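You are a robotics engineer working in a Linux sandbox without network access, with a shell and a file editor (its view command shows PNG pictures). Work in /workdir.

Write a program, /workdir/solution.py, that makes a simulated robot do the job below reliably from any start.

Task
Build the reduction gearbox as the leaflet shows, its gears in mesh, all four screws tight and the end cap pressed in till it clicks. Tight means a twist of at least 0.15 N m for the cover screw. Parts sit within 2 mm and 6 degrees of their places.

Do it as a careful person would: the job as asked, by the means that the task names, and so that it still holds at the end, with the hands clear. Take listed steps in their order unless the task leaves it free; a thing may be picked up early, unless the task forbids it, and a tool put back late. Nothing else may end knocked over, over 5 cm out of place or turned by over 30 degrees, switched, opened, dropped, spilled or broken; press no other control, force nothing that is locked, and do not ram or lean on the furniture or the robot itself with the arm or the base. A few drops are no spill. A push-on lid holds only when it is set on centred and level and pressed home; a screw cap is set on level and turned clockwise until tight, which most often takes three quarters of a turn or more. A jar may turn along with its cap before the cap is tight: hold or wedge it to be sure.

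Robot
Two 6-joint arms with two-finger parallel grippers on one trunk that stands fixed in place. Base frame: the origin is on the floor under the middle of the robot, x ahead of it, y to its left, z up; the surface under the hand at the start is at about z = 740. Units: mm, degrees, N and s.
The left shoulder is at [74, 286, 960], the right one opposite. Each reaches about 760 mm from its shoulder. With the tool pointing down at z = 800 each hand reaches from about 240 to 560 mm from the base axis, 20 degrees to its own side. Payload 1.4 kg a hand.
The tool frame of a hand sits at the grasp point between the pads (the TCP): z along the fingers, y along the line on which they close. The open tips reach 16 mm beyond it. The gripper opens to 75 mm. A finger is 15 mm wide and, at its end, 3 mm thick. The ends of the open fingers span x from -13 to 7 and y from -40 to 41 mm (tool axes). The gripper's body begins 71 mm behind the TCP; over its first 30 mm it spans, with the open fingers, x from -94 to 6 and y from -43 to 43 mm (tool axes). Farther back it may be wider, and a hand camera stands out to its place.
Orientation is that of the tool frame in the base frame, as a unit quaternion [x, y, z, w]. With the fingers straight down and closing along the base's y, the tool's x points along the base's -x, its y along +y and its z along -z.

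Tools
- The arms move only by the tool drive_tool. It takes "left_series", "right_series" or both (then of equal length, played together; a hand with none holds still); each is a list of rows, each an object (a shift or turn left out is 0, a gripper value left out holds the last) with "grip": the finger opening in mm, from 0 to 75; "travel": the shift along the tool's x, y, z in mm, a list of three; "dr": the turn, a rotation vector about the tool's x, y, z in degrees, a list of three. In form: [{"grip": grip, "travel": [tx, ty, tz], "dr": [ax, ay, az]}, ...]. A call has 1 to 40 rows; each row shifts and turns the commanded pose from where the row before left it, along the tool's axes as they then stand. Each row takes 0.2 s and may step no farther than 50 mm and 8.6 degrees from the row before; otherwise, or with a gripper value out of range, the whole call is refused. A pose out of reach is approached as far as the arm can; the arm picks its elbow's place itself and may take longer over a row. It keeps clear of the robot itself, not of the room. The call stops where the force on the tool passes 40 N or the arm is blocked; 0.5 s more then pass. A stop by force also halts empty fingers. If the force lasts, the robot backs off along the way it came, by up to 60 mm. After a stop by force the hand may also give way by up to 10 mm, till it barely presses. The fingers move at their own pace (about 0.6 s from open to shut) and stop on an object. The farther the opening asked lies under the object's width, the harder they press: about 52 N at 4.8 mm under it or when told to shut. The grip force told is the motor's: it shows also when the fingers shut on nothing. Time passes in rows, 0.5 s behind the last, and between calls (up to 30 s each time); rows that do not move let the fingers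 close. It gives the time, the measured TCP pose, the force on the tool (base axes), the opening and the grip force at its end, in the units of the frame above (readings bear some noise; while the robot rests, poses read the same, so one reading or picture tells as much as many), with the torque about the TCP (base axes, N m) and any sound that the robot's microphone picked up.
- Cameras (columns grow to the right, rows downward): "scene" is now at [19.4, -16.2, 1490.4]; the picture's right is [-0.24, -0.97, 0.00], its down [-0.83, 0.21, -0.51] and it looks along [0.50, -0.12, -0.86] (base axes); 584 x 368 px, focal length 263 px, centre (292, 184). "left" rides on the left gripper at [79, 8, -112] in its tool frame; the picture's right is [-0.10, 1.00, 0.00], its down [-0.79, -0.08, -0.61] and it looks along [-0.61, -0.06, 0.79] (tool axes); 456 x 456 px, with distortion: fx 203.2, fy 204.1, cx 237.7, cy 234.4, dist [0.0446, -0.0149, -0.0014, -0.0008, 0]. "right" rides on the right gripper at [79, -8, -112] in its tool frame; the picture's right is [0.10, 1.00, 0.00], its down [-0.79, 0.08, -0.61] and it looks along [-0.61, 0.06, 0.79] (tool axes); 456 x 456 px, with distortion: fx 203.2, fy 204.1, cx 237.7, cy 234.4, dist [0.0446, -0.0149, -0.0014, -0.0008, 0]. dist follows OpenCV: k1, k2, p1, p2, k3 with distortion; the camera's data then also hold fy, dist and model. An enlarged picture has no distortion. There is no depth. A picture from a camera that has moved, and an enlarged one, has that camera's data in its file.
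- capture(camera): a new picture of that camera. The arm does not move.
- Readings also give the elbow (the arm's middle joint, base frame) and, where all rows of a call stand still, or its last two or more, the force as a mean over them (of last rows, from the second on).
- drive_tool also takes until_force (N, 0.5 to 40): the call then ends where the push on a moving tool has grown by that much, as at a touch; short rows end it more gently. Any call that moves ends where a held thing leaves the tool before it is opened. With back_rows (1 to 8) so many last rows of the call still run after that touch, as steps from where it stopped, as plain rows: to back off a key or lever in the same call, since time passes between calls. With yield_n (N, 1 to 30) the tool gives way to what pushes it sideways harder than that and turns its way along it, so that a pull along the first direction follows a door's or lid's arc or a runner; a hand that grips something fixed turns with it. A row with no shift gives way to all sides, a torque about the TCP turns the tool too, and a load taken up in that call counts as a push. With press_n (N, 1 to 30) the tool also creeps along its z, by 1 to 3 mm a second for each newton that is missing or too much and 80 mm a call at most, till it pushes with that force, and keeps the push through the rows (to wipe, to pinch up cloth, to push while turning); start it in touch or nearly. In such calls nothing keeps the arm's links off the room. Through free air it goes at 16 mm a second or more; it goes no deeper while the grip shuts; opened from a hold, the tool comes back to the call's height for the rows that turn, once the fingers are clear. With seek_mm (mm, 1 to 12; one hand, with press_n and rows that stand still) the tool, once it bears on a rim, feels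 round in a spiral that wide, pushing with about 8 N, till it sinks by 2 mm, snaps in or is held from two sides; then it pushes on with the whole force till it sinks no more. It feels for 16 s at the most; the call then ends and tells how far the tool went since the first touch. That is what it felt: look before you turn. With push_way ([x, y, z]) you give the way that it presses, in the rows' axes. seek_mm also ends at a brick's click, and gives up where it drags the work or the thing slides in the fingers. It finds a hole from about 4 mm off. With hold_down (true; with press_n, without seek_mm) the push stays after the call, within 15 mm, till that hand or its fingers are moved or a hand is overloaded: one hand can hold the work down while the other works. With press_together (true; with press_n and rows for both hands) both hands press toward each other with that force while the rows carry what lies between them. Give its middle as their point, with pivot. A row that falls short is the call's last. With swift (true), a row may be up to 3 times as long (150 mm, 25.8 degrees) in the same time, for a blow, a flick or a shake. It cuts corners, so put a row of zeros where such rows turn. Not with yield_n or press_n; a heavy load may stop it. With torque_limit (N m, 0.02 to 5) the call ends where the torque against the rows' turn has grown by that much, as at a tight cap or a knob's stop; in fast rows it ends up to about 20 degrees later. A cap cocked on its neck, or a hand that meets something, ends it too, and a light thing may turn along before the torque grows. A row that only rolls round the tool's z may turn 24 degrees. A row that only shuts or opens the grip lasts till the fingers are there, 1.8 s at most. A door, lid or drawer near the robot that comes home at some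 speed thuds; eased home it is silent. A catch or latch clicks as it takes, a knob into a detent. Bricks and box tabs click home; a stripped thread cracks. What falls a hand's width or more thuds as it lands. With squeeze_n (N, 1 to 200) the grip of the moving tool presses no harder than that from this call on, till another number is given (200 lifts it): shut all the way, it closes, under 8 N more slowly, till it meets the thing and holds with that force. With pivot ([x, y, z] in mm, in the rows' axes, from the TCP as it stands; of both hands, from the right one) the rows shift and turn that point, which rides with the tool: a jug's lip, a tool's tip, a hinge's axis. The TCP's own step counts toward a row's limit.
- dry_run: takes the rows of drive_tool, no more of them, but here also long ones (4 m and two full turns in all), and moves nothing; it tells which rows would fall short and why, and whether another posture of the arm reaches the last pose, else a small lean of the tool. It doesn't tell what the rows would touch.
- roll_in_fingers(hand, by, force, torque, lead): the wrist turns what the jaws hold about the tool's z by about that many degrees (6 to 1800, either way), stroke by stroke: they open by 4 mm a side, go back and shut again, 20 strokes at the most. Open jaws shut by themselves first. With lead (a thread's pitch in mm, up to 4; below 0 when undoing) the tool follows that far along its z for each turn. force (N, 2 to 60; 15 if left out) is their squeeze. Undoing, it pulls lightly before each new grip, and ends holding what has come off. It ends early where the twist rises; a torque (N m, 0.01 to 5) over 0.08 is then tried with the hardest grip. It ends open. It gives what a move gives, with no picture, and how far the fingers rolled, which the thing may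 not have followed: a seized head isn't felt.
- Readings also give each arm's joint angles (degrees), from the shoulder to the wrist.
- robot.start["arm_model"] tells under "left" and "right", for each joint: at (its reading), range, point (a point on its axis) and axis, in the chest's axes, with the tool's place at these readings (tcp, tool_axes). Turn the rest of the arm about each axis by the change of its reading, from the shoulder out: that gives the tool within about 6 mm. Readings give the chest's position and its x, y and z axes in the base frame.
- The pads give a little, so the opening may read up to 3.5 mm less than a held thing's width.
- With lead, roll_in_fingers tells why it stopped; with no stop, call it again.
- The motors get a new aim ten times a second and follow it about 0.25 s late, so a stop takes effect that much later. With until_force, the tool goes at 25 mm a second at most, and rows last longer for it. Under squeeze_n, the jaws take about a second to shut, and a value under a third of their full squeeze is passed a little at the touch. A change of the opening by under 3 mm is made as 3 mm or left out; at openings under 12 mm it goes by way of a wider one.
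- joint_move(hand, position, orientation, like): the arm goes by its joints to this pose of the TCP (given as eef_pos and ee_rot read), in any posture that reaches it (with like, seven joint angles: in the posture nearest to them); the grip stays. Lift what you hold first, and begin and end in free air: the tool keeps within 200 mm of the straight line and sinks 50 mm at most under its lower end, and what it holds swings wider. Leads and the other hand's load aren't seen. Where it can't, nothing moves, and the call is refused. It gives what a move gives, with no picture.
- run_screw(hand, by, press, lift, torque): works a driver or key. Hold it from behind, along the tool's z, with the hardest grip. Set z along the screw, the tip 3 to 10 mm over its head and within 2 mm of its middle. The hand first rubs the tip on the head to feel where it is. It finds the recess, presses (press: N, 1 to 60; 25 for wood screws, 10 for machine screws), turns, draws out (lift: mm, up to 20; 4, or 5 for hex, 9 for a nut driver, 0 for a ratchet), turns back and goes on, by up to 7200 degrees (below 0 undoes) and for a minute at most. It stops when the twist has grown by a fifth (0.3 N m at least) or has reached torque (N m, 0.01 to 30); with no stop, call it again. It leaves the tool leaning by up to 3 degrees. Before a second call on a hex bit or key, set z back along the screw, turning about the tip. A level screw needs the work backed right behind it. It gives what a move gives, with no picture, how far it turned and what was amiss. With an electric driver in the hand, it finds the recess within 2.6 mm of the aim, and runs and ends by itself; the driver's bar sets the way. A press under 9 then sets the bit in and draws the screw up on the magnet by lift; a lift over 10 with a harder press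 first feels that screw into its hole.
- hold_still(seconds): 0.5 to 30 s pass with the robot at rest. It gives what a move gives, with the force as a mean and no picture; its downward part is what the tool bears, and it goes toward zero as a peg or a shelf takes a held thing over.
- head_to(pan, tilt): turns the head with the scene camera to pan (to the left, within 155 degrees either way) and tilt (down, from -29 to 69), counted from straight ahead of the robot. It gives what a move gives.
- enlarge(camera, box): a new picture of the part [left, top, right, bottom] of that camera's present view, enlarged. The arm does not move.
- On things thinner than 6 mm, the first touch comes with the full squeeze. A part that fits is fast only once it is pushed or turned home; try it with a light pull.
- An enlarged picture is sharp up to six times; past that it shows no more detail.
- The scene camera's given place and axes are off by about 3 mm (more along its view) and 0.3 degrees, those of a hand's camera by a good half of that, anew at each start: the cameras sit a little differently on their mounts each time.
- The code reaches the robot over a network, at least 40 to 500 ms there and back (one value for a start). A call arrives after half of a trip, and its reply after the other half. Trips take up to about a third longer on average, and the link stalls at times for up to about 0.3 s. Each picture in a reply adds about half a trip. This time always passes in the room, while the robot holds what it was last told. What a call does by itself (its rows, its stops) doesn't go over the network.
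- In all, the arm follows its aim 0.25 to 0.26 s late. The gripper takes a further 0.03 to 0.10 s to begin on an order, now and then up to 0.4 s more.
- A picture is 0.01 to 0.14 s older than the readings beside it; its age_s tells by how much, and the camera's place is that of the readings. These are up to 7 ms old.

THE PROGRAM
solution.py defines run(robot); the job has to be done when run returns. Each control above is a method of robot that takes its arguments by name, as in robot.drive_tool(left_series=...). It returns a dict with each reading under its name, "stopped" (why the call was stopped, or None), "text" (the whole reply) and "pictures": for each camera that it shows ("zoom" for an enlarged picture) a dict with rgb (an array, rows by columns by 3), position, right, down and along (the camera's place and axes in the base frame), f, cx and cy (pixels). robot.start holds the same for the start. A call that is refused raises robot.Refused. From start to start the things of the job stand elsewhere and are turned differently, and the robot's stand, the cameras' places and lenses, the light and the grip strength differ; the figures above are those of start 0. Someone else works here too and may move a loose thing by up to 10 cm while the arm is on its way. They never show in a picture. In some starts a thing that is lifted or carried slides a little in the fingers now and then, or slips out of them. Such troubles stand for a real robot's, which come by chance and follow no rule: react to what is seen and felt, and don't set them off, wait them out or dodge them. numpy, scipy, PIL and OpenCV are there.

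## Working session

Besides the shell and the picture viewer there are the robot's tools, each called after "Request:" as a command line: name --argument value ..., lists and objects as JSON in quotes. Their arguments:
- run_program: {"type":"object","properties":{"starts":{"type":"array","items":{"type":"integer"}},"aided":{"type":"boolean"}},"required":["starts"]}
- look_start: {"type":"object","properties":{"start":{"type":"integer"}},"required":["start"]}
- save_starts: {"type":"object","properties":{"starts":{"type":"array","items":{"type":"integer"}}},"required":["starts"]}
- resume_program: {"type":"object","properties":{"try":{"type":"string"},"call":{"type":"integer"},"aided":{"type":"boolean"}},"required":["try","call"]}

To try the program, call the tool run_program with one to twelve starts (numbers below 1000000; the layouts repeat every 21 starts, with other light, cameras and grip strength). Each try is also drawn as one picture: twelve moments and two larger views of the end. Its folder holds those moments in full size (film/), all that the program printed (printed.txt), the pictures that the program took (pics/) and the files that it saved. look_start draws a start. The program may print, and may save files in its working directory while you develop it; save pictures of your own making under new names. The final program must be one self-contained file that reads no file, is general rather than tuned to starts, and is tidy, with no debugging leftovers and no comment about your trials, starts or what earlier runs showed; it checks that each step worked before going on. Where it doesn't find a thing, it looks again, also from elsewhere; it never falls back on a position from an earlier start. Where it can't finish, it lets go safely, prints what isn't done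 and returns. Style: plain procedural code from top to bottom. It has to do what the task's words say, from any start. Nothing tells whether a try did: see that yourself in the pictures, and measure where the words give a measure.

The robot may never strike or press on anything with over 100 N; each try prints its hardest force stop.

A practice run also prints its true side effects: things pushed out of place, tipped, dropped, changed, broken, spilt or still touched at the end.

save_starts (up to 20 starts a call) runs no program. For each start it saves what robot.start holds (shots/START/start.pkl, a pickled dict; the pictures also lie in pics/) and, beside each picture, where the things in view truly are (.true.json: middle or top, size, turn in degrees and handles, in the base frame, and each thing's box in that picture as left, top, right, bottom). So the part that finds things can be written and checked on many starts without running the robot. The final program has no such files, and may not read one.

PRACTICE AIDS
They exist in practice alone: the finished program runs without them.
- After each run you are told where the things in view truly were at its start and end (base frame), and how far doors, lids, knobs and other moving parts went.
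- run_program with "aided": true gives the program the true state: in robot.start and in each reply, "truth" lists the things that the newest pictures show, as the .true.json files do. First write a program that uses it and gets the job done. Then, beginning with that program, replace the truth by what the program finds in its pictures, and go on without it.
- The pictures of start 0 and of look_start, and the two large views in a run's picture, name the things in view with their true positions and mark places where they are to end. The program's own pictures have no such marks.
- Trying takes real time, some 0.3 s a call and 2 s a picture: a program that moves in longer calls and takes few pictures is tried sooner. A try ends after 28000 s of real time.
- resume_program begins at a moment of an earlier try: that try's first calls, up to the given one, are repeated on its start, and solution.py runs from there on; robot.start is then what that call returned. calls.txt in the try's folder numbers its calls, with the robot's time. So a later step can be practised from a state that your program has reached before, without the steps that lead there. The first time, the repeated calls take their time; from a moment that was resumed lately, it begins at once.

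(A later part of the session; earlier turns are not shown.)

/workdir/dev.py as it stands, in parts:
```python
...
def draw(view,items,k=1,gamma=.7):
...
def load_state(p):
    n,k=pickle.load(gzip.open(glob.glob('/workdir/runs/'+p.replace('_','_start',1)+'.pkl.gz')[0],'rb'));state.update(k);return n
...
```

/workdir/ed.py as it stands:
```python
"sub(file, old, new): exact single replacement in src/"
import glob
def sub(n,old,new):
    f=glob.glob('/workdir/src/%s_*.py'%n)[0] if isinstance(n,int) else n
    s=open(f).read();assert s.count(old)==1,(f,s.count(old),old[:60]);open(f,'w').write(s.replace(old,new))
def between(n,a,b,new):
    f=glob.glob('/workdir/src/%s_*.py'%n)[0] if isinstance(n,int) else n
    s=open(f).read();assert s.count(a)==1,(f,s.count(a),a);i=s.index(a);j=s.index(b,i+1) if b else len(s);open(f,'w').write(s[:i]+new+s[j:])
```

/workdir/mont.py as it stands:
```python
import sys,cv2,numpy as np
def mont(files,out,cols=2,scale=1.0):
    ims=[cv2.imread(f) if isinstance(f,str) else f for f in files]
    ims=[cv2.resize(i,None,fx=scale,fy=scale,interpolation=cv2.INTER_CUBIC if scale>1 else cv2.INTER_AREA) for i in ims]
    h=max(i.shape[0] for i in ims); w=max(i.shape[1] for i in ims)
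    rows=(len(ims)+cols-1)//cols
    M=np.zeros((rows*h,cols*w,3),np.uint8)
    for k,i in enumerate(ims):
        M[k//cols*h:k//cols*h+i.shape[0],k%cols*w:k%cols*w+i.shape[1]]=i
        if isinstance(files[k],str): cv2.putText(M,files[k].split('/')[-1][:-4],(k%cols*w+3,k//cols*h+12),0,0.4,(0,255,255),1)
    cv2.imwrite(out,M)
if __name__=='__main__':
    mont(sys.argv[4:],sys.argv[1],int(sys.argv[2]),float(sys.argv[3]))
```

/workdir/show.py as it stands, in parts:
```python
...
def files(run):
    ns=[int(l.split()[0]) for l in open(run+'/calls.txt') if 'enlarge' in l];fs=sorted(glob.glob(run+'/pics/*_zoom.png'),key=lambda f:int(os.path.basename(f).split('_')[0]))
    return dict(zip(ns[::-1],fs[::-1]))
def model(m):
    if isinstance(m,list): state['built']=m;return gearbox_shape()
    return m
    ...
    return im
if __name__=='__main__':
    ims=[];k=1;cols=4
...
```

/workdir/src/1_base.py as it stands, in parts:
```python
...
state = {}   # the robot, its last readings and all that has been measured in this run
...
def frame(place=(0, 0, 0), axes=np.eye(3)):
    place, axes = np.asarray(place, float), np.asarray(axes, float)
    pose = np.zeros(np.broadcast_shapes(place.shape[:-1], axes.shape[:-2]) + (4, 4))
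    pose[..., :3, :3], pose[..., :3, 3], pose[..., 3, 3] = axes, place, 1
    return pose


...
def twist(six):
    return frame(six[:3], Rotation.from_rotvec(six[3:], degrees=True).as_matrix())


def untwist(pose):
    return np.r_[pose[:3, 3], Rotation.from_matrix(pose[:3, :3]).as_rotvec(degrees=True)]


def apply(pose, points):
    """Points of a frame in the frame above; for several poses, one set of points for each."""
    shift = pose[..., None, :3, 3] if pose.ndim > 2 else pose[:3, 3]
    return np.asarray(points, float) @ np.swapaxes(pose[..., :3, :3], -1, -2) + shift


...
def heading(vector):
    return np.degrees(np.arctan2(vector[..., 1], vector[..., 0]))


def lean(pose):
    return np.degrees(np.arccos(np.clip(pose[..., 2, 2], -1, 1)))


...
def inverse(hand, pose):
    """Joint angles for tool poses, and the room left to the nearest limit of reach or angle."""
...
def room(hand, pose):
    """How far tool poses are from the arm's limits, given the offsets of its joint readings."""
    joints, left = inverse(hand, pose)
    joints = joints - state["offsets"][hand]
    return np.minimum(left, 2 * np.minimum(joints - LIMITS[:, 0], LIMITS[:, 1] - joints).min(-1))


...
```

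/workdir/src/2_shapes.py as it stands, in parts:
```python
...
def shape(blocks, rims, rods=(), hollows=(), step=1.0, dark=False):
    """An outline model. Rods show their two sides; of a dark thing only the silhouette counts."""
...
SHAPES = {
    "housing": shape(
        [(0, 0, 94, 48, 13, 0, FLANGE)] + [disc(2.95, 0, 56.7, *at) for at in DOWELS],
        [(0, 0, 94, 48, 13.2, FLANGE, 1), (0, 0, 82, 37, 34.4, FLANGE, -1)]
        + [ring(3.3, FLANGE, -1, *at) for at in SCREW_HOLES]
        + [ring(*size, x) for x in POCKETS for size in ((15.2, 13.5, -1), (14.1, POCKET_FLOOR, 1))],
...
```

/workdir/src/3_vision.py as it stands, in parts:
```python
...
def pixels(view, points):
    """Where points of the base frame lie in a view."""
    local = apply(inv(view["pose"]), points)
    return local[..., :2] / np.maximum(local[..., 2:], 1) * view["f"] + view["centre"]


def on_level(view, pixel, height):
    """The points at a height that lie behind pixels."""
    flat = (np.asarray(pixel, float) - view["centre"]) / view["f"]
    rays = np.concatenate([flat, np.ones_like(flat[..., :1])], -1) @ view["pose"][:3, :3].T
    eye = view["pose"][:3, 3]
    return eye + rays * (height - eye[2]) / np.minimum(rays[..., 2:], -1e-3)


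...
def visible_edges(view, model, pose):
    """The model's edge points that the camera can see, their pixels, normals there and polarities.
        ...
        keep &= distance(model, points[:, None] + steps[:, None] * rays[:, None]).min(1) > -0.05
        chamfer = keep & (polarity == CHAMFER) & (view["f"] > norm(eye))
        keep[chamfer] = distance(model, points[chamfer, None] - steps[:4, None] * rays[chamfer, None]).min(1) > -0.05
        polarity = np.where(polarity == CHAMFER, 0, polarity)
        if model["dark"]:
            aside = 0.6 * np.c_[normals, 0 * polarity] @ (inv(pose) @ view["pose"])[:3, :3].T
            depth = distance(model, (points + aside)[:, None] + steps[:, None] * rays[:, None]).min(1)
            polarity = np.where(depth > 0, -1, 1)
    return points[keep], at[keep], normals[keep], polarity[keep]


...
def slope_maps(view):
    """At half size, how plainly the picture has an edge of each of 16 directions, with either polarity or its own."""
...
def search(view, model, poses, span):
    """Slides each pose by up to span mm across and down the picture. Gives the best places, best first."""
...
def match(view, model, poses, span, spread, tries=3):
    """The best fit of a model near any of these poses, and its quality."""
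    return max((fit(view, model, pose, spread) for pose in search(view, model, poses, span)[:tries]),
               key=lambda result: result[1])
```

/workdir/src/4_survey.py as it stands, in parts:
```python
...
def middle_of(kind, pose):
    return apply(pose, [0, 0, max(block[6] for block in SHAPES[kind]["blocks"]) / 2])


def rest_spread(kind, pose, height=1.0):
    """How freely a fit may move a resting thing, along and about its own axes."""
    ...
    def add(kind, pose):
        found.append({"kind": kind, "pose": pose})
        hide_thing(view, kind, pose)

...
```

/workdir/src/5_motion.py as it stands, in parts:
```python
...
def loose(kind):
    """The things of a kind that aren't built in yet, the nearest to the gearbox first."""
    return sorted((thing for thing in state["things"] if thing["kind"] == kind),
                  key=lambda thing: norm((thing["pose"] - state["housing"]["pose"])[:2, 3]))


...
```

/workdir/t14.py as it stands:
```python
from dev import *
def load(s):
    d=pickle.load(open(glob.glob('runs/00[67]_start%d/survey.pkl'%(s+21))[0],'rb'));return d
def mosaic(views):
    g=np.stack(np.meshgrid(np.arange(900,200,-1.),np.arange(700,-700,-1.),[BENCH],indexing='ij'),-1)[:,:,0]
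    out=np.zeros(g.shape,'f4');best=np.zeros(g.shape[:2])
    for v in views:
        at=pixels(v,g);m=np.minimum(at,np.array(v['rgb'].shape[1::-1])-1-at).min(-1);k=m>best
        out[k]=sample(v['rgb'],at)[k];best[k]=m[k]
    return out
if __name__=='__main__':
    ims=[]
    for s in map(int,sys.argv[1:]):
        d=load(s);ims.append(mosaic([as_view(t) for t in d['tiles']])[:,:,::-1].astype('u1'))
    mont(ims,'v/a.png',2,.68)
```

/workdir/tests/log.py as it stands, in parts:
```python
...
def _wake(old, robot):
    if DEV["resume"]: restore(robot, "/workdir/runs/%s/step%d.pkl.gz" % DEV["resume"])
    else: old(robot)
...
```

View /workdir/runs/031_start63/film.png

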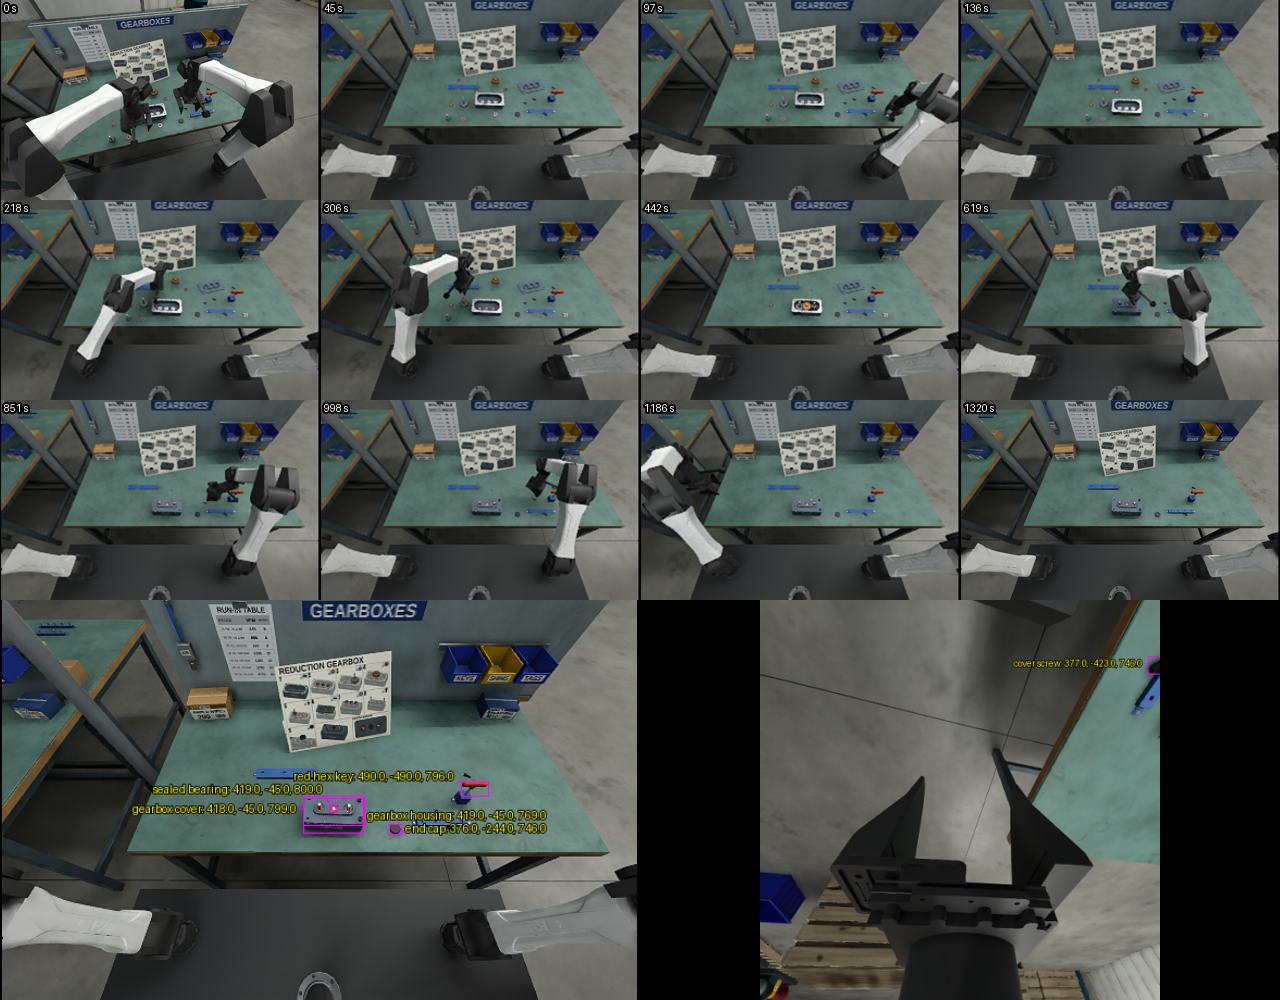

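```bash
cd /workdir && grep -l "left the tool" runs/*/log.txt runs/*/printed.txt 2>/dev/null; ls runs | tail -30; for r in 031_start63 031_start77; do grep -n -B3 -A6 "STOP.*left the tool" runs/$r/log.txt | cut -c1-330; done
```

```text
runs/017_start35/log.txt
runs/025_start35/log.txt
runs/031_start63/log.txt
runs/031_start77/log.txt
runs/017_start35/printed.txt
010_start37
011_start23
011_start26
012_start23
013_start23
014_start35
014_start39
015_start35
016_start35
017_start35
018_start35
019_start35
020_start35
021_start35
022_start35
023_start35
024_start35
025_start35
026_start35
027_start35
028_start35
029_start35
030_start42
030_start49
030_start56
030_start60
031_start63
031_start70
031_start77
031_start81
113-[176 306s]    look l output q 0.90 [-0.1  0.8 -3.5  0.   0.2  0. ]
114-[178 307s]    look l output q 0.88 [ 0.1  0.3  0.2 -0.   0.1 -0. ]
115-[180 310s]   picked 10.8 52.2 [ 1.9  0.   0.1 -0.2  0.1  0. ]
116:[181 311s] STOP stopped in row 4 (left hand): the held thing left the tool; the commanded pose is now the 
117-[181 311s] TROUBLE stopped in row 4 (left hand): the held thing left the tool; the commanded pose is now the measured one < ['require', 'move', 'travel', 'insert', 'install', 'persist']
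118-[189 318s]  SURVEY 10s yaw 87.3 hou[430 -47] cov[ 617 -387] bea[685 156] bea[461 192] bea[ 382 -557] clu[ 652 -120] out[481 115]L21 cap[ 389 -247] pin[358 191] scr[ 601 -549]L79 scr[ 635 -116]L78 scr[ 505 -381]L79 scr[ 473 -309]L79
119-[189 318s]  plan output [471. 105. 741.] lean 21 left cost 0.32 final w 11.6 gap 6 tilts 2 20 0.5s
120-[189 318s]  PICK output left
121-[191 335s]    look l output q 0.75 [ 2.7  1.8 -1.4  0.3  0.1 -0. ]
122-[193 337s]    look l output q 0.74 [-0.9 -0.8 -0.4 -0.1 -0.1  0. ]
--
357-[539 816s]    look r screw q 0.89 [ 0.2  0.1 -0.2  0.   0.4  0. ]
358-[541 817s]    look r screw q 0.91 [-0.1  0.1 -0.1 -0.1 -0.2  0. ]
359-[543 819s]   picked 12.0 51.7 [ 1.5  0.  -0.7 -0.1 -0.1  0.1]
360:[544 821s] STOP stopped in row 5 (right hand): the held thing left the tool; the commanded pose is now the
361-[544 821s] TROUBLE stopped in row 5 (right hand): the held thing left the tool; the commanded pose is now the measured one < ['require', 'move', 'travel', 'insert', 'install', 'persist']
362-[552 827s]  SURVEY 12s yaw 86.6 hou[433 -48] cap[ 389 -247] scr[ 601 -549]L78 scr[ 505 -381]L79 scr[ 387 -427]L78 scr[ 475 -309]L78
363-[552 827s]  plan screw [ 479. -298.  743.] lean 78 right cost 3.25 final w 13 gap 6 tilts 36 -42 2.1s
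364-[552 827s]  plan screw [ 512. -371.  743.] lean 79 right cost 3.99 final w 13 gap 6 tilts 16 -63 1.8s
365-[552 827s]  plan screw [ 380. -436.  743.] lean 78 left cost inf final w 13 gap 6 tilts -77 0 0.5s
366-[552 827s]  plan screw [ 595. -559.  743.] lean 78 left cost inf final w 13 gap 6 tilts -78 0 0.4s
--
460-[697 1066s]    look r screw q 0.72 [-0.   0.9 -0.2  4.   3.3  0. ]
461-[699 1067s]    look r screw q 0.80 [-0.5  0.6  0.3  2.   0.6  0. ]
462-[701 1069s]   picked 11.8 52.2 [0.1 0.  2.9 0.  0.4 0.1]
463:[702 1071s] STOP stopped in row 3 (right hand): the held thing left the tool; the commanded pose is now the
464-[702 1071s] TROUBLE stopped in row 3 (right hand): the held thing left the tool; the commanded pose is now the measured one < ['require', 'move', 'travel', 'insert', 'install', 'persist']
465-[710 1077s]  SURVEY 11s yaw 87.1 hou[433 -48] cap[ 389 -247] scr[ 601 -549]L79 scr[ 387 -426]L78
466-[710 1077s]  SCAN screw
467-[727 1131s]  scanned [array([ 379., -435.,  743.]), array([ 595., -559.,  743.])]
468-[727 1131s]  plan screw [ 379. -435.  743.] lean 78 left cost inf final w 13 gap 6 tilts -78 0 0.4s
469-[727 1131s]  plan screw [ 595. -559.  743.] lean 79 left cost inf final w 13 gap 6 tilts -79 0 0.4s
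73-[101 158s]    look l output q 0.89 [-2.5  2.6 -0.5  0.6  0.3 -0. ]
74-[103 160s]    look l output q 0.82 [-0.7 -0.4  0.9  0.1  0.1  0. ]
75-[105 162s]   picked 10.9 49.7 [ 0.5 -0.   0.7  0.1  0.  -0.1]
76:[106 164s] STOP stopped in row 4 (left hand): the held thing left the tool; the commanded pose is now the 
77-[106 164s] TROUBLE stopped in row 4 (left hand): the held thing left the tool; the commanded pose is now the measured one < ['require', 'move', 'travel', 'insert', 'install', 'persist']
78-[114 169s]  SURVEY 9s yaw 93.4 hou[375 106] cov[656 -38] bea[599 151] bea[374 335] bea[459 275] clu[680 439] out[415 509] cap[561 -59] pin[649 214] scr[ 334 -132]L77 scr[351 -76]L77 scr[482 -91]L79 scr[ 537 -192]L78
79-[114 169s]  plan output [415. 509. 740.] lean 0 left cost 0.00 final w 11.6 gap 6 tilts -0 0 0.7s
80-[114 169s]  PICK output left
81-[116 183s]    look l output q 0.86 [-2.3  3.7 -0.6  0.7 -0.   0. ]
82-[118 184s]    look l output q 0.84 [-0.4 -0.3  0.6  0.1  0.  -0. ]
```

```bash
cd /workdir && grep -n -A32 "STEP 6" runs/031_start77/log.txt | cut -c1-200; grep -n -A42 "STEP 8" runs/031_start70/log.txt | cut -c1-200 | tail -32
```

```text
121:[165 231s] ==== STEP 6 pinion
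122-[165 231s]  plan pinion [649. 214. 740.] lean 0 left cost 1.46 final w 11.6 gap 6 tilts 35 35 0.5s
123-[165 231s]  PICK pinion left
124-[167 236s]    look l pinion q 0.86 [ 5.9  0.7  0.6  0.1 -0.7  0. ]
125-[169 237s]    look l pinion q 0.81 [-0.2 -0.4  0.3 -0.1 -0.3  0. ]
126-[171 240s]   picked 10.5 50.0 [1.  0.  2.2 0.  0.4 0.3]
127-[173 243s]    look l pinion q 0.73 [-0.4  0.9  1.   0.8 -0.1 -0. ]
128-[174 243s]    look l gearbox q 0.95 [-0.2 -2.   1.7 -0.2 -0.4  0.8]
129-[175 243s]    look l gearbox q 0.94 [ 0.3 -0.3  1.6 -0.3 -0.4 -0. ]
130-[177 245s]    look l gearbox q 0.94 [ 0.8  0.2  1.7 -0.2 -0.4  0.2]
131-[177 245s]   aligned 62 [ 0.85 -0.43 62.53] lean 0.3
132-[178 245s]    look l gearbox q 0.94 [ 0.4 -0.1  1.8 -0.2 -0.5  0. ]
133-[180 248s]    look l gearbox q 0.96 [-0.8  0.4  1.3 -0.3  0.3 -0.7]
134-[182 249s]    look l gearbox q 0.94 [ 0.3 -1.3  1.7 -0.5  0.2  0.3]
135-[184 251s]    look l gearbox q 0.96 [ 0.4  0.1  1.8 -0.3  0.4 -0.1]
136-[186 252s]    look l gearbox q 0.95 [-0.5 -0.8  1.6 -0.5  0.5 -0.3]
137-[186 252s]   aligned 16 [ 1.96  0.52 17.27] lean 0.2
138-[187 254s]   sink 8 ok [ 1.05 -1.63 10.05] lean 0.3 [-1.0, 0.1, 1.0]
139-[188 256s]    WIGGLE from [ 1.6 -4.1  3.3]
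140-[189 262s]   sink 3 ok [10.4  -0.44  6.66] lean 1.7 [2.5, -2.3, 2.3]
141-[190 263s]    WIGGLE from [ 6.2 -4.   6.5]
142-[192 270s]   sink -1 BLOCKED [-7.18 -0.43 14.19] lean 1.2 [0.6, -0.8, -3.4]
143-[193 270s]    look l pinion q 0.73 [-4.2  0.5  0.4  0.2  3.3  0. ]
144-[194 270s]    look l gearbox q 0.95 [-1.9  0.4  1.6 -0.5  0.   0.4]
145-[196 272s]    look l gearbox q 0.95 [-0.1 -0.2  1.8 -0.5  0.3 -0.4]
146-[198 274s]    look l gearbox q 0.89 [ 0.1 -0.6  1.6 -0.4  0.6 -0.2]
147-[200 275s]    look l gearbox q 0.93 [ 0.2 -1.4  1.8 -0.6  0.4  0.4]
148-[202 276s]    look l gearbox q 0.92 [-0.8 -0.2  1.6 -0.6  0.3  0.1]
149-[202 276s]   aligned 16 [ 0.67  0.08 17.46] lean 0.1
150-[203 278s]   sink 8 ok [0.39 0.65 8.99] lean 0.2 [-0.7, -0.2, -0.4]
151-[204 280s]   sink 3 ok [ 0.05 -0.82  2.61] lean 0.2 [0.2, 0.6, -0.4]
152-[205 281s]   sink -1 ok [ 0.67 -1.05  0.43] lean 0.3 [-1.9, 1.5, 3.6]
153-[208 283s]    look l gearbox q 0.95 [-1.8 -0.2  1.1 -0.7 -0.1  0.2]
207-[280 548s]    look r gearbox q 0.76 [ 0.2 -0.1  1.4 -0.2 -0.2 -0. ]
208-[282 553s]    look r gearbox q 0.73 [-0.  -0.1  1.2 -0.2 -0.2 -0. ]
209-[284 556s]    look r gearbox q 0.67 [-1.  -0.5  1.4 -0.3 -0.2 -0.1]
210-[286 558s]    look r gearbox q 0.72 [ 0.2 -0.5  1.5 -0.3 -0.2 -0.1]
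211-[288 560s]    look r gearbox q 0.74 [-0.5 -0.4  1.5 -0.3 -0.  -0. ]
212-[288 560s]   aligned 37 [ 0.67  1.05 37.59] lean 0.4
213-[289 564s]   sink 27 ok [-0.07 -0.34 27.9 ] lean 0.3 [1.1, 0.7, 0.6]
214-[290 565s]   sink 17 ok [-0.12 -0.78 18.2 ] lean 0.1 [1.8, 1.1, 1.1]
215-[291 567s]   sink 9 ok [-0.4   0.12  9.11] lean 0.3 [-0.5, 0.5, 1.6]
216-[294 570s]    look r gearbox q 0.73 [ 2.3  0.4  1.5 -0.2 -0.1  0.2]
217-[295 570s]    look r bearing q 0.99 [ 0.1 -0.3 -1.8 -2.9  2.9  0. ]
218-[295 570s]   INSPECT bearing [-45.16   0.39  63.75] lean 3.9
219-[297 575s]    look r gearbox q 0.80 [-0.  -0.4  1.  -0.4 -0.3 -0. ]
220-[299 578s]    look r gearbox q 0.76 [ 0.9 -1.   1.8 -0.5 -0.3 -0.1]
221-[301 581s]    look r gearbox q 0.79 [ 0.6  0.4  0.9 -0.3 -0.2  0.1]
222-[302 583s]    strain [-0. -0. -7.  0.  0.  0.] at [ 481.9 -108.3  827.2] aim-here [ 0.6  0.1 -6.7] -0.0 F [0.2, -0.1, 1.5] open 18.7
223-[303 586s] STOP stopped in row 6 (right hand): the force on the tool passed its limit at 40 N (the reading
224-[306 588s]    look r gearbox q 0.81 [-0.3 -0.9  1.6 -0.5 -0.3 -0.1]
225-[307 588s]    look r bearing q 1.00 [-0.5  0.6 -2.5 -0.6  0.2  0. ]
226-[307 588s]   INSPECT bearing [-45.21   0.31  54.52] lean 0.6
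227-[307 588s] ==== STEP 9 bearing
228-[307 588s]  plan bearing [462. 263. 740.] lean 0 left cost 0.78 final w 28 gap 6 tilts 28 28 0.2s
229-[307 588s]  PICK bearing left
230-[310 602s]    look l bearing q 0.99 [-0.6  0.4 -3.   0.3  0.4 -0. ]
231-[312 604s]    look l bearing q 0.93 [ 0.6 -0.1  0.2  0.1  0.1  0. ]
232-[314 608s]   picked 26.5 52.7 [ 0.3  0.   0.3 -0.2  0.1  0.1]
233-[316 612s]    look l bearing q 0.93 [-0.4  0.1  0.3  0.6 -0.   0. ]
234-[317 612s]    look l gearbox q 0.55 [-1.  -1.1  2.8 -0.2  0.1 -0. ]
235-[318 612s]    look l gearbox q 0.57 [-0.1 -0.2  2.7 -0.2  0.1  0. ]
236-[318 612s]   aligned 40 [-2.17 -0.43 37.02] lean 0.8
237-[319 612s]    look l gearbox q 0.56 [-0.2 -0.3  2.7 -0.3  0.1 -0. ]
238-[321 618s]    look l gearbox q 0.81 [0.3 0.  2.1 0.  0.1 0.1]
```

```bash
cd /workdir && sed -n 178,204p runs/031_start77/calls.txt | cut -c1-220; cat > t32.py <<'E'
from dev import *
load_state('031_77/step6')
F=pickle.load(open('runs/031_start77/fits.pkl','rb'))
done=set()
for f in F:
    if 172<=f[0]<=208 and f[0] not in done:
        done.add(f[0]);T=f[2]@inv(state['mount']['left']);print(f[0],T[:3,3],inverse('left',T)[0]-state['offsets']['left'],room('left',T).round(1))
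E
python t32.py
```

```text
178 246.0 s enlarge
179 248.0 s drive_tool
180 248.1 s enlarge
181 249.4 s drive_tool
182 249.5 s enlarge
183 250.8 s drive_tool
184 250.9 s enlarge
185 252.3 s drive_tool
186 252.3 s enlarge
187 254.3 s drive_tool
188 255.7 s drive_tool
189 261.5 s drive_tool
190 263.1 s drive_tool
191 268.9 s drive_tool
192 270.5 s drive_tool
193 270.5 s enlarge
194 270.8 s enlarge
195 272.3 s drive_tool
196 272.4 s enlarge
197 273.8 s drive_tool
198 273.8 s enlarge
199 275.2 s drive_tool
200 275.3 s enlarge
201 276.5 s drive_tool
202 276.6 s enlarge
203 278.4 s drive_tool
204 279.8 s drive_tool
173 [375.31  64.93 876.76] [ 37.2   12.2  118.59  13.74  84.03  -6.26] 110.1
174 [375.31  64.93 876.76] [ 37.2   12.2  118.59  13.74  84.03  -6.26] 110.1
175 [375.31  64.93 876.76] [ 37.2   12.2  118.59  13.74  84.03  -6.26] 110.1
177 [382.    60.22 879.68] [ 37.11  13.03 117.18  13.48  83.99  -5.77] 113.0
178 [382.    60.22 879.68] [ 37.11  13.03 117.18  13.48  83.99  -5.77] 113.0
180 [382.4   60.75 833.27] [ 37.24  18.99 121.45   3.86  84.68  -5.16] 104.4
182 [380.46  61.25 831.13] [ 36.97  18.6  123.06   1.84  83.65  -5.68] 101.2
184 [381.37  61.15 833.27] [ 36.88  18.32 122.96   1.96  83.58  -5.63] 101.4
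186 [382.72  62.23 835.1 ] [ 36.58  17.97 123.11   1.79  83.41  -5.77] 101.1
193 [375.62  64.72 831.92] [ 36.74  17.75 123.66   2.83  83.    -6.08] 100.0
194 [375.62  64.72 831.92] [ 36.74  17.75 123.66   2.83  83.    -6.08] 100.0
196 [376.48  63.6  830.57] [ 39.24  16.91 126.8   -2.47  91.11   2.63] 93.7
198 [380.94  59.83 833.47] [ 39.13  16.92 126.8   -4.03  90.74   2.6 ] 93.7
200 [380.25  61.16 833.22] [ 38.72  16.77 126.96  -3.87  89.88   2.28] 93.4
202 [381.58  60.91 834.73] [ 38.86  16.69 126.74  -3.76  90.52   2.57] 93.8
208 [384.07  58.11 844.85] [ 39.    15.66 125.49  -1.97  90.6    2.49] 96.4
```

```bash
cd /workdir && python show.py 031_63 282 348 415 373 031_77 226 031_70 93 334 031_81 632 c4
```

```text
(no output)
```

View /workdir/v/a.png

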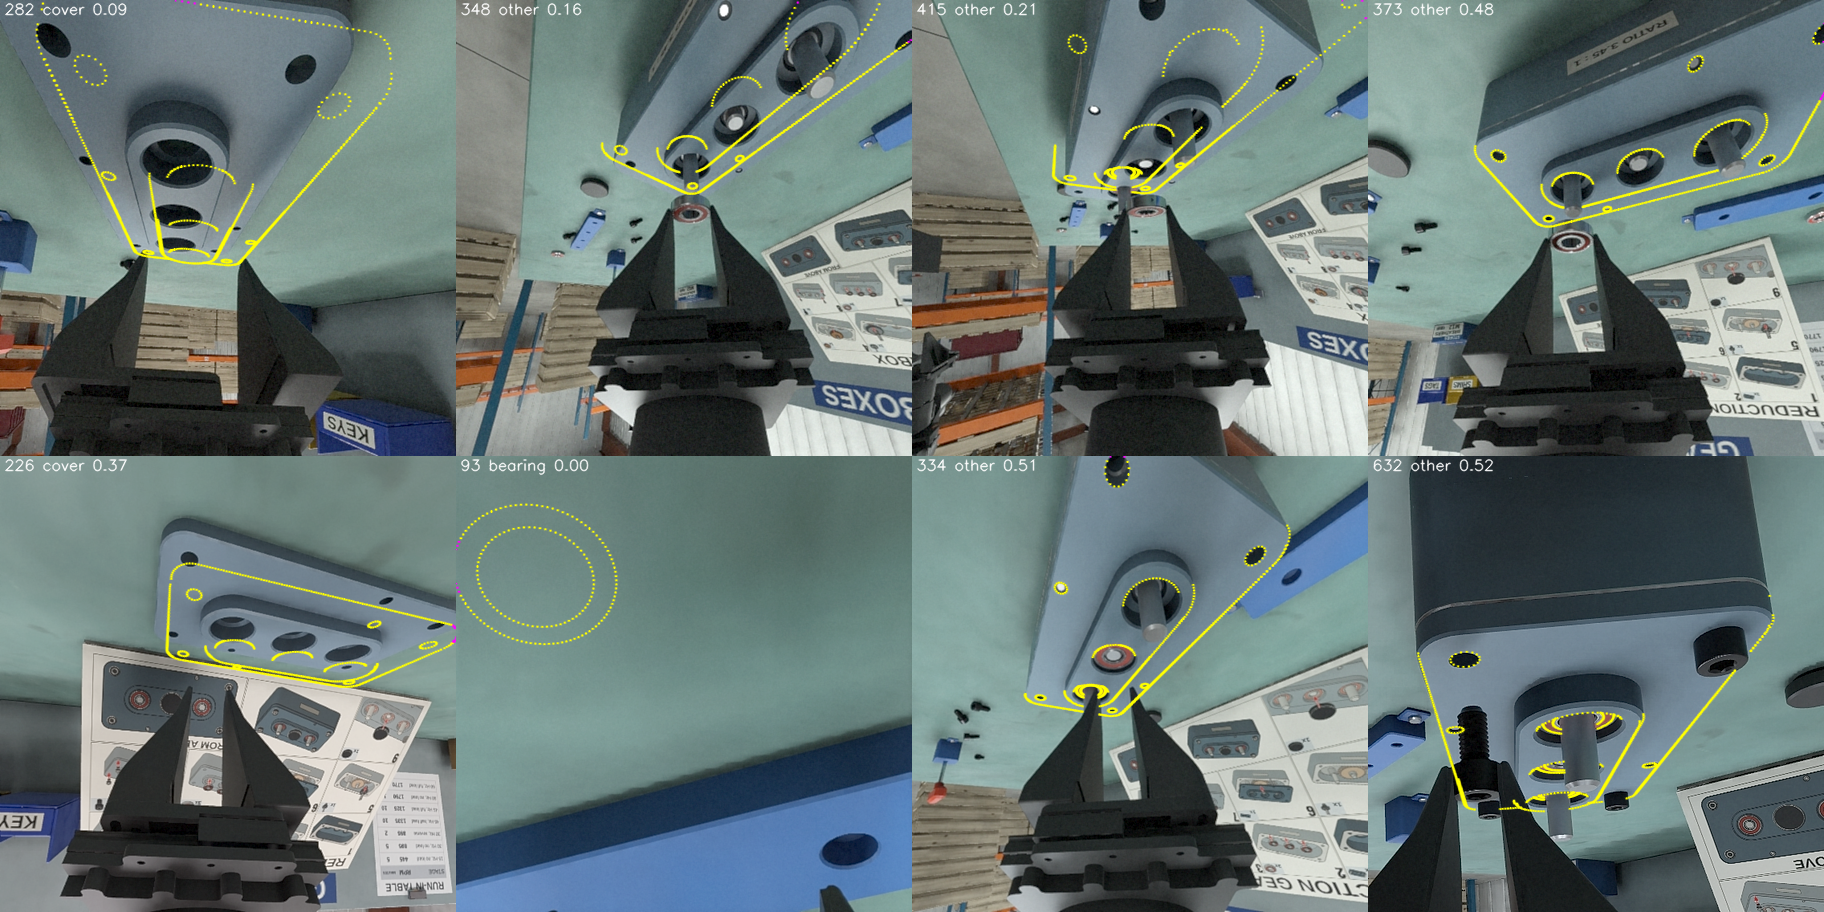

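```bash
cd /workdir && rm -rf src_bak3 && cp -r src src_bak3 && cat > t33.py <<'E'
"regression of near gearbox/cover looks with perturbed guesses"
import sys
from dev import *
from show import files,model
def cases():
    out=[]
    for run in ('031_63','031_70','031_77','031_81'):
        R='runs/'+run.replace('_','_start');F=pickle.load(open(R+'/fits.pkl','rb'));fs=files(R);by={}
        for f in F: by.setdefault(f[0],[]).append(f)
        for n,L in by.items():
            if not(isinstance(L[0][1],list) or L[0][1]=='cover') or n not in fs or L[0][2][2,3]>1300: continue
            b=max(L,key=lambda f:f[6]);out.append((run,n,fs[n],L[0][8],b))
    return out
def view_of(c):
    run,n,f,free,b=c;rgb=cv2.imread(f)[:,:,::-1].astype('f4')
    return dict(rgb=cv2.GaussianBlur(rgb,(0,0),.7),pose=b[2],f=b[3],centre=b[4],free=np.unpackbits(free)[:rgb.shape[0]*rgb.shape[1]].reshape(rgb.shape[:2]).astype('f4'))
if __name__=='__main__':
    C=cases();rng=np.random.default_rng(0)
    C=[c for c in C if c[4][6]>.45];C=[c for i,c in enumerate(C) if c[4][6]<.7 and i%2==0 or i%8==0]
    bad=[];Q=[];t=time.time();E=[]
    for c in C:
        b=c[4];m=model(b[1]);m=SHAPES[m] if isinstance(m,str) else m;v=view_of(c)
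        for span,amp in ((8,3),(20,9)):
            g=b[5]@twist(rng.uniform(-1,1,6)*[amp,amp,2.5,.3,.3,1])
            p,q=match(v,m,[g],span,(6,6,5,.7,.7,2));e=norm((inv(b[5])@p)[:3,3])
            Q.append((q,b[6]));E.append(e)
            if e>2.5 or q<.45: bad.append((c[0],c[1],span,round(e,1),round(q,2),round(b[6],2)))
    print(len(Q),'bad',len(bad),bad,'q',np.percentile(Q,[5,25,50],axis=0).T,'e',np.percentile(E,[50,90]),'%.0fs'%(time.time()-t))
E
python t33.py
```

```text
150 bad 19 [('031_63', 240, 20, np.float64(20.6), 0.34, 0.91), ('031_63', 291, 20, np.float64(7.9), 0.26, 0.65), ('031_63', 317, 20, np.float64(3.5), 0.57, 0.79), ('031_63', 373, 20, np.float64(16.9), 0.22, 0.48), ('031_63', 486, 20, np.float64(7.3), 0.33, 0.69), ('031_70', 85, 20, np.float64(9.9), 0.62, 0.84), ('031_70', 325, 20, np.float64(21.1), 0.15, 0.84), ('031_70', 343, 20, np.float64(4.7), 0.45, 0.57), ('031_77', 239, 8, np.float64(3.2), 0.55, 0.66), ('031_77', 239, 20, np.float64(6.8), 0.27, 0.66), ('031_77', 579, 20, np.float64(5.8), 0.4, 0.85), ('031_77', 597, 20, np.float64(4.0), 0.47, 0.82), ('031_81', 103, 8, np.float64(3.8), 0.45, 0.94), ('031_81', 103, 20, np.float64(4.2), 0.53, 0.94), ('031_81', 303, 20, np.float64(16.5), 0.63, 0.82), ('031_81', 539, 20, np.float64(8.2), 0.55, 0.83), ('031_81', 630, 20, np.float64(4.0), 0.58, 0.61), ('031_81', 636, 20, np.float64(18.4), 0.23, 0.53), ('031_81', 640, 20, np.float64(18.6), 0.13, 0.53)] q [[0.37 0.62 0.82]
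 [0.53 0.69 0.83]] e [0.07 3.96] 80s
```

```bash
cd /workdir && cat > e1.py <<'E'
from ed import *
between(3,'def search(view','def match(view','''def search(view, model, poses, span):
    """Slides each pose by up to span mm across and down the picture: level, where the camera looks steeply.
    Gives the best places, best first."""
    slopes, found = slope_maps(view), []
    for pose in poses:
        points, at, normals, polarity = visible_edges(view, model, pose)
        chosen = np.arange(0, len(at), len(at) // 200 + 1)
        points, middle = apply(pose, points), apply(pose, model["points"].mean(0))
        depth = apply(inv(view["pose"]), middle)[2]
        if view["pose"][2, 3] - middle[2] > depth / 2:
            strides = on_level(view, pixels(view, middle) + 2 * np.eye(2), middle[2]) - middle
        else:
            strides = 2 * view["pose"][:3, :2].T * depth / view["f"]
        far = (span / norm(strides, axis=1)).astype(int) + 1
        flows = np.stack([pixels(view, points + stride) - at for stride in strides], -1) / 2
        bins = np.round(heading(normals * np.where(polarity < 0, -1, 1)[:, None]) / 22.5).astype(int) % 16
        votes = np.zeros(2 * far[::-1] + 1, "f4")
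        for k in chosen:
            votes += cv2.warpAffine(slopes[bins[k]][int(polarity[k] != 0)], np.c_[flows[k], at[k] / 2 - flows[k] @ far],
                                    votes.shape[::-1], flags=cv2.INTER_NEAREST | cv2.WARP_INVERSE_MAP)
        shift = np.array(np.unravel_index(votes.argmax(), votes.shape))[::-1] - far
        found.append((votes.max() / max(len(chosen), 1), frame(shift @ strides) @ pose))
    return [pose for _, pose in sorted(found, key=lambda item: -item[0])]


''')
E
python e1.py; python t33.py; cat > e2.py <<'E'
from ed import *
sub(3,'''    return points[keep], at[keep], normals[keep], polarity[keep]
''','''    keep = np.flatnonzero(keep)
    keep = keep[np.sort(np.unique(np.round(at[keep] / 3) @ [1, 1j], return_index=True)[1])] if "parts" in model or model.get("hollows") else keep
    return points[keep], at[keep], normals[keep], polarity[keep]
''')
E
python e2.py; python t33.py
```

```text
150 bad 5 [('031_77', 235, 20, np.float64(2.6), 0.66, 0.73), ('031_77', 239, 8, np.float64(3.1), 0.55, 0.66), ('031_81', 630, 20, np.float64(4.0), 0.58, 0.61), ('031_81', 636, 20, np.float64(27.9), 0.42, 0.53), ('031_81', 640, 20, np.float64(12.4), 0.19, 0.53)] q [[0.52 0.7  0.83]
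 [0.53 0.69 0.83]] e [0.05 1.21] 88s
150 bad 2 [('031_63', 291, 20, np.float64(2.6), 0.58, 0.65), ('031_77', 239, 8, np.float64(2.8), 0.59, 0.66)] q [[0.59 0.71 0.82]
 [0.53 0.69 0.83]] e [0.16 1.07] 102s
```

```bash
cd /workdir && cat > e3.py <<'E'
from ed import *
between(3,'    keep = keep[np.sort(np.unique','    return points[keep]','''    if np.ptp(points[:, 0]) > 100:   # the far edges of a large thing crowd together and would outvote the near ones
        keep = keep[np.sort(np.unique(np.round(at[keep] / 3) @ [1, 1j], return_index=True)[1])]
''')
E
python e3.py; cat > t34.py <<'E'
from t33 import *
ims=[]
for c in cases():
    if c[4][6]>.45: continue
    run,n=c[:2];st=[k for k in range(16) if os.path.exists('runs/%s/step%d.pkl.gz'%(run.replace('_','_start'),k)) and load_state('%s/step%d'%(run,k))<=n][-1]
    load_state('%s/step%d'%(run,st));b=c[4];m=model(b[1]);g=loose('cover')[0]['pose'] if isinstance(m,str) else state['housing']['pose'];m=SHAPES[m] if isinstance(m,str) else m;v=view_of(c)
    p,q=match(v,m,[g],24,(6,6,5,.7,.7,2));print(run,n,round(b[6],2),round(q,2),untwist(inv(g)@p))
E
python t34.py; cp -r v /tmp/v_bak; time python layouts.py
```

```text
031_63 282 0.09 0.62 [ -0.15  15.49 -14.69   1.48  -0.73  -0.22]
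031_63 348 0.16 0.56 [-0.12 -0.43  2.1  -0.3   0.23 -0.  ]
031_63 415 0.21 0.58 [-0.7  -0.47  0.64 -0.05  0.24 -0.14]
031_63 441 0.21 0.61 [ 0.1  -0.99  0.56 -0.3   0.36 -0.32]
031_77 226 0.37 0.68 [-3.49 -0.22 -0.62 -0.67  0.64 -0.86]
0 21.1s err 1.9
1 20.9s MISS screw [318.0, -56.0, 745.0] EXTRA screw [ 291. -215.  745.] err 4.0
2 20.1s err 1.8
3 19.1s err 2.1
4 20.4s err 2.2
5 22.3s MISS output [763.0, 90.0, 780.0] err 2.7
6 18.2s err 4.5
7 18.0s MISS screw [506.0, -535.0, 745.0] err 2.7
8 19.6s MISS pinion [502.0, 197.0, 757.0] err 2.7
9 20.3s err 1.5
10 17.5s err 4.2
11 21.6s err 3.9
12 16.8s err 2.2
13 16.7s EXTRA bearing [613. 121. 744.] EXTRA bearing [666.  24. 744.] EXTRA screw [ 465. -202.  746.] err 2.7
14 15.3s err 2.3
15 13.8s MISS screw [471.0, -389.0, 745.0] EXTRA screw [ 464. -381.  746.] err 2.2
16 13.4s EXTRA screw [ 583. -127.  746.] err 2.1
17 13.9s EXTRA screw [ 578. -421.  746.] err 1.6
18 13.9s err 3.6
19 16.4s err 3.4
real	6m0.658s
user	8m3.384s
sys	1m9.192s
```

```bash
cd /workdir && cat > t35.py <<'E'
from t33 import *
c=[c for c in cases() if c[:2]==('031_63',282)][0];load_state('031_63/step7');g=loose('cover')[0]['pose'];v=view_of(c);m=SHAPES['cover']
p,q=match(v,m,[g],24,(6,6,5,.7,.7,2));p2,q2=match(v,m,[g],24,rest_spread('cover',g,4));print(g,p,q,p2,q2,v['pose'],sep='\n')
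mont([draw(v,[('cover',x)]) for x in (g,p,p2)],'v/a.png',3,1)
E
python t35.py; grep -n -A22 "STEP 7" runs/031_start63/log.txt | cut -c1-200
```

```text
[[  -0.24   -0.97    0.    616.8 ]
 [   0.97   -0.24    0.   -387.  ]
 [   0.      0.      1.    740.  ]
 [   0.      0.      0.      1.  ]]
[[  -0.24   -0.97    0.03  601.81]
 [   0.97   -0.24   -0.01 -390.92]
 [   0.01    0.03    1.    725.31]
 [   0.      0.      0.      1.  ]]
0.6220095693779905
[[  -0.24   -0.97    0.03  601.82]
 [   0.97   -0.24   -0.01 -391.  ]
 [   0.01    0.03    1.    725.23]
 [   0.      0.      0.      1.  ]]
0.6390243902439025
[[   0.94    0.16    0.29  576.47]
 [   0.31   -0.15   -0.94 -254.09]
 [  -0.1     0.98   -0.19  812.53]
 [   0.      0.      0.      1.  ]]
187:[276 429s] ==== STEP 7 cover
188-[276 429s]  SLIDE plan cover right 4.0 [ 617. -387.] -> [ 577. -367.] yaw 104 -> 119 w 8.5 at [62. -6.] tilt 28 [] 4.9s
189-[278 442s]    look s gearbox q 0.95 [ 1.8 -0.2  0.4  0.1  0.  -0.4]
190-[278 442s]  plan cover [ 617. -387.  740.] lean 0 right cost 2.86 final w 42 gap 6 tilts 42 42 0.2s
191-[278 442s]  PICK cover right
192-[280 448s]    look r cover q 0.69 [-3.8 -0.5 -1.3  1.6 -0.6 -0.2]
193-[282 450s]    look r cover q 0.09 None
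194-[282 450s] TROUBLE the cover isn't where it was < ['require', 'pick', 'fetch', 'install', 'persist', 'run']
195-[289 456s]  SURVEY 8s yaw 87.0 hou[433 -48] cov[ 617 -387] bea[685 156] bea[461 192] bea[ 382 -557] cap[ 389 -247] scr[ 602 -549]L78 scr[ 505 -381]L79 scr[ 473 -309]L79 scr[ 386 -427]L79
196-[289 456s]  SLIDE plan cover right 4.0 [ 617. -387.] -> [ 577. -367.] yaw 104 -> 119 w 8.5 at [62. -6.] tilt 28 [] 4.9s
197-[289 456s]  PICK cover right
198-[291 476s]    look r cover q 0.65 [-4.9  0.9 -0.7  0.3  0.4 -0.3]
199-[293 477s]    look r cover q 0.71 [ 1.2 -0.7  0.4 -0.1  0.1  0.1]
200-[295 478s]    look r cover q 0.71 [-0.3  0.1  0.1  0.1 -0.1  0. ]
201-[297 481s]   picked 7.4 52.4 [-1.1 -0.  -2.5 -0.  -0.3  0.2]
202-[297 481s]    strain [ 0. -0.  0.  0.  0.  0.] at [ 608.4 -330.2  767.9] aim-here [-14.3   4.2   0. ] 3.9 F [1.2, 0.8, 2.4] open 7.4
203-[298 482s]    strain [-0.9  0.7  0.   0.   0.  -0. ] at [ 599.  -328.4  768.2] aim-here [-14.7   4.6  -0.4] 3.6 F [5.2, -0.5, 0.2] open 7.2
204-[299 483s]    strain [-1.5  1.1  0.   0.   0.  -0.1] at [ 587.5 -325.1  767.3] aim-here [-15.1   4.8   0.5] 3.3 F [-4.3, 0.3, 0.9] open 7.2
205-[300 484s]    strain [-1.9  1.2  0.   0.   0.  -0.1] at [ 574.6 -320.9  767.8] aim-here [-15.4   4.9   0.1] 3.1 F [0.0, -0.8, -0.4] open 7.2
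206-[301 486s]    strain [-2.   1.6  0.   0.   0.  -0.1] at [ 559.9 -317.2  767.7] aim-here [-5.9  2.9  0.2] 1.0 F [1.0, -1.4, 0.6] open 7.2
207-[312 495s]  SURVEY 6s yaw 87.0 hou[433 -48] cov[ 578 -371] bea[685 156] bea[461 192] bea[ 382 -557] cap[ 389 -247] scr[ 601 -549]L79 scr[ 505 -381]L79 scr[ 387 -426]L78 scr[ 474 -309]L79
208-[313 495s]    look s gearbox q 0.96 [ 0.  -0.6  0.4  0.1  0.  -0. ]
209-[313 495s]  plan cover [ 578. -371.  740.] lean 0 right cost 0.91 final w 42 gap 6 tilts 20 20 0.1s
```

View /workdir/v/a.png

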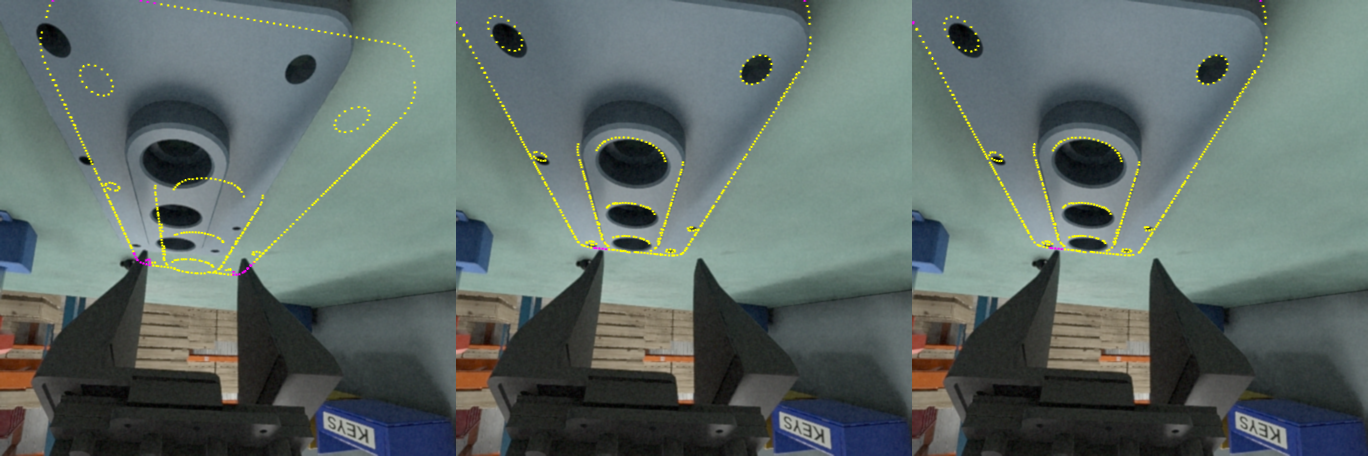

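```bash
cd /workdir && cat > t36.py <<'E'
from dev import *
for s in (1,5,7,8,13,15,16,17):
  for d in ('/tmp/v_bak','v'):
    st=pickle.load(gzip.open(d+'/layout%d.pkl.gz'%s,'rb'));print(s,d[:4],' '.join('%s%s%s'%(t['kind'][:3],middle_of(t['kind'],t['pose'])[:2].round().astype(int),'L%.0f'%lean(t['pose'])*bool(lean(t['pose'])>3)) for t in st['things'] if t['kind'] in('pinion','output','screw')))
E
python t36.py; ls -la /tmp/v_bak/layout8.pkl.gz; cat t14.py | head -20
```

```text
1 /tmp out[509 220]L5 pin[548 448] scr[ 349 -223] scr[ 349 -179] scr[ 291 -215]L76 scr[ 291 -215]L76
1 v out[509 220]L5 pin[548 448] scr[ 349 -223] scr[ 349 -179] scr[ 291 -215]L76 scr[ 291 -215]L76
5 /tmp out[763  91] pin[508 285] scr[ 474 -364]L76 scr[ 533 -281]L78 scr[ 549 -165]L77 scr[ 472 -315]L79
5 v pin[508 285] scr[ 473 -364]L76 scr[ 549 -165]L77 scr[ 533 -281]L78 scr[ 472 -315]L78
7 /tmp out[405  87] pin[583 205] scr[ 460 -419]L77 scr[ 442 -299]L76 scr[ 426 -343]L79
7 v out[405  87] pin[583 205] scr[ 460 -419]L77 scr[ 442 -299]L76 scr[ 426 -343]L79
8 /tmp out[452 313] pin[507 198]L94 scr[ 399 -228] scr[ 450 -111]L76 scr[ 332 -273]L78 scr[ 500 -408]L79
8 v out[452 313] scr[ 399 -228] scr[ 450 -111]L78 scr[ 332 -273]L78 scr[ 500 -408]L79
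13 /tmp out[522 314] pin[ 434 -372]L119 scr[ 416 -455]L78 scr[ 372 -284]L76 scr[ 465 -202]L79
13 v out[522 314] pin[575 432] scr[ 416 -455]L77 scr[ 372 -284]L76 scr[ 403 -364]L79 scr[ 465 -202]L79
15 /tmp out[504 141] pin[742 232] scr[ 449 -329] scr[ 468 -499]L79 scr[ 736 -247]L79 scr[ 464 -381]L79
15 v out[504 141] pin[742 232] scr[ 449 -329] scr[ 468 -499]L79 scr[ 736 -247]L79 scr[ 464 -381]L78
16 /tmp out[ 655 -144] pin[510 295] scr[ 570 -207]L76 scr[ 583 -127]L78 scr[ 403 -397]L78 scr[ 462 -209]L78
16 v out[ 655 -144] pin[510 295] scr[ 583 -127]L79 scr[ 570 -207]L76 scr[ 403 -397]L78 scr[ 462 -209]L79
17 /tmp out[531  -3]L22 pin[426 245] scr[ 374 -550]L77 scr[ 428 -262]L78 scr[ 354 -181]L77 scr[ 578 -421]L80
17 v out[532  -3]L22 pin[426 245] scr[ 374 -550]L77 scr[ 354 -182]L77 scr[ 428 -262]L78 scr[ 578 -421]L80
-rw-r--r-- 1 agent agent 68437 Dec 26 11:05 /tmp/v_bak/layout8.pkl.gz
from dev import *
def load(s):
    d=pickle.load(open(glob.glob('runs/00[67]_start%d/survey.pkl'%(s+21))[0],'rb'));return d
def mosaic(views):
    g=np.stack(np.meshgrid(np.arange(900,200,-1.),np.arange(700,-700,-1.),[BENCH],indexing='ij'),-1)[:,:,0]
    out=np.zeros(g.shape,'f4');best=np.zeros(g.shape[:2])
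    for v in views:
        at=pixels(v,g);m=np.minimum(at,np.array(v['rgb'].shape[1::-1])-1-at).min(-1);k=m>best
        out[k]=sample(v['rgb'],at)[k];best[k]=m[k]
    return out
if __name__=='__main__':
    ims=[]
    for s in map(int,sys.argv[1:]):
        d=load(s);ims.append(mosaic([as_view(t) for t in d['tiles']])[:,:,::-1].astype('u1'))
    mont(ims,'v/a.png',2,.68)
```

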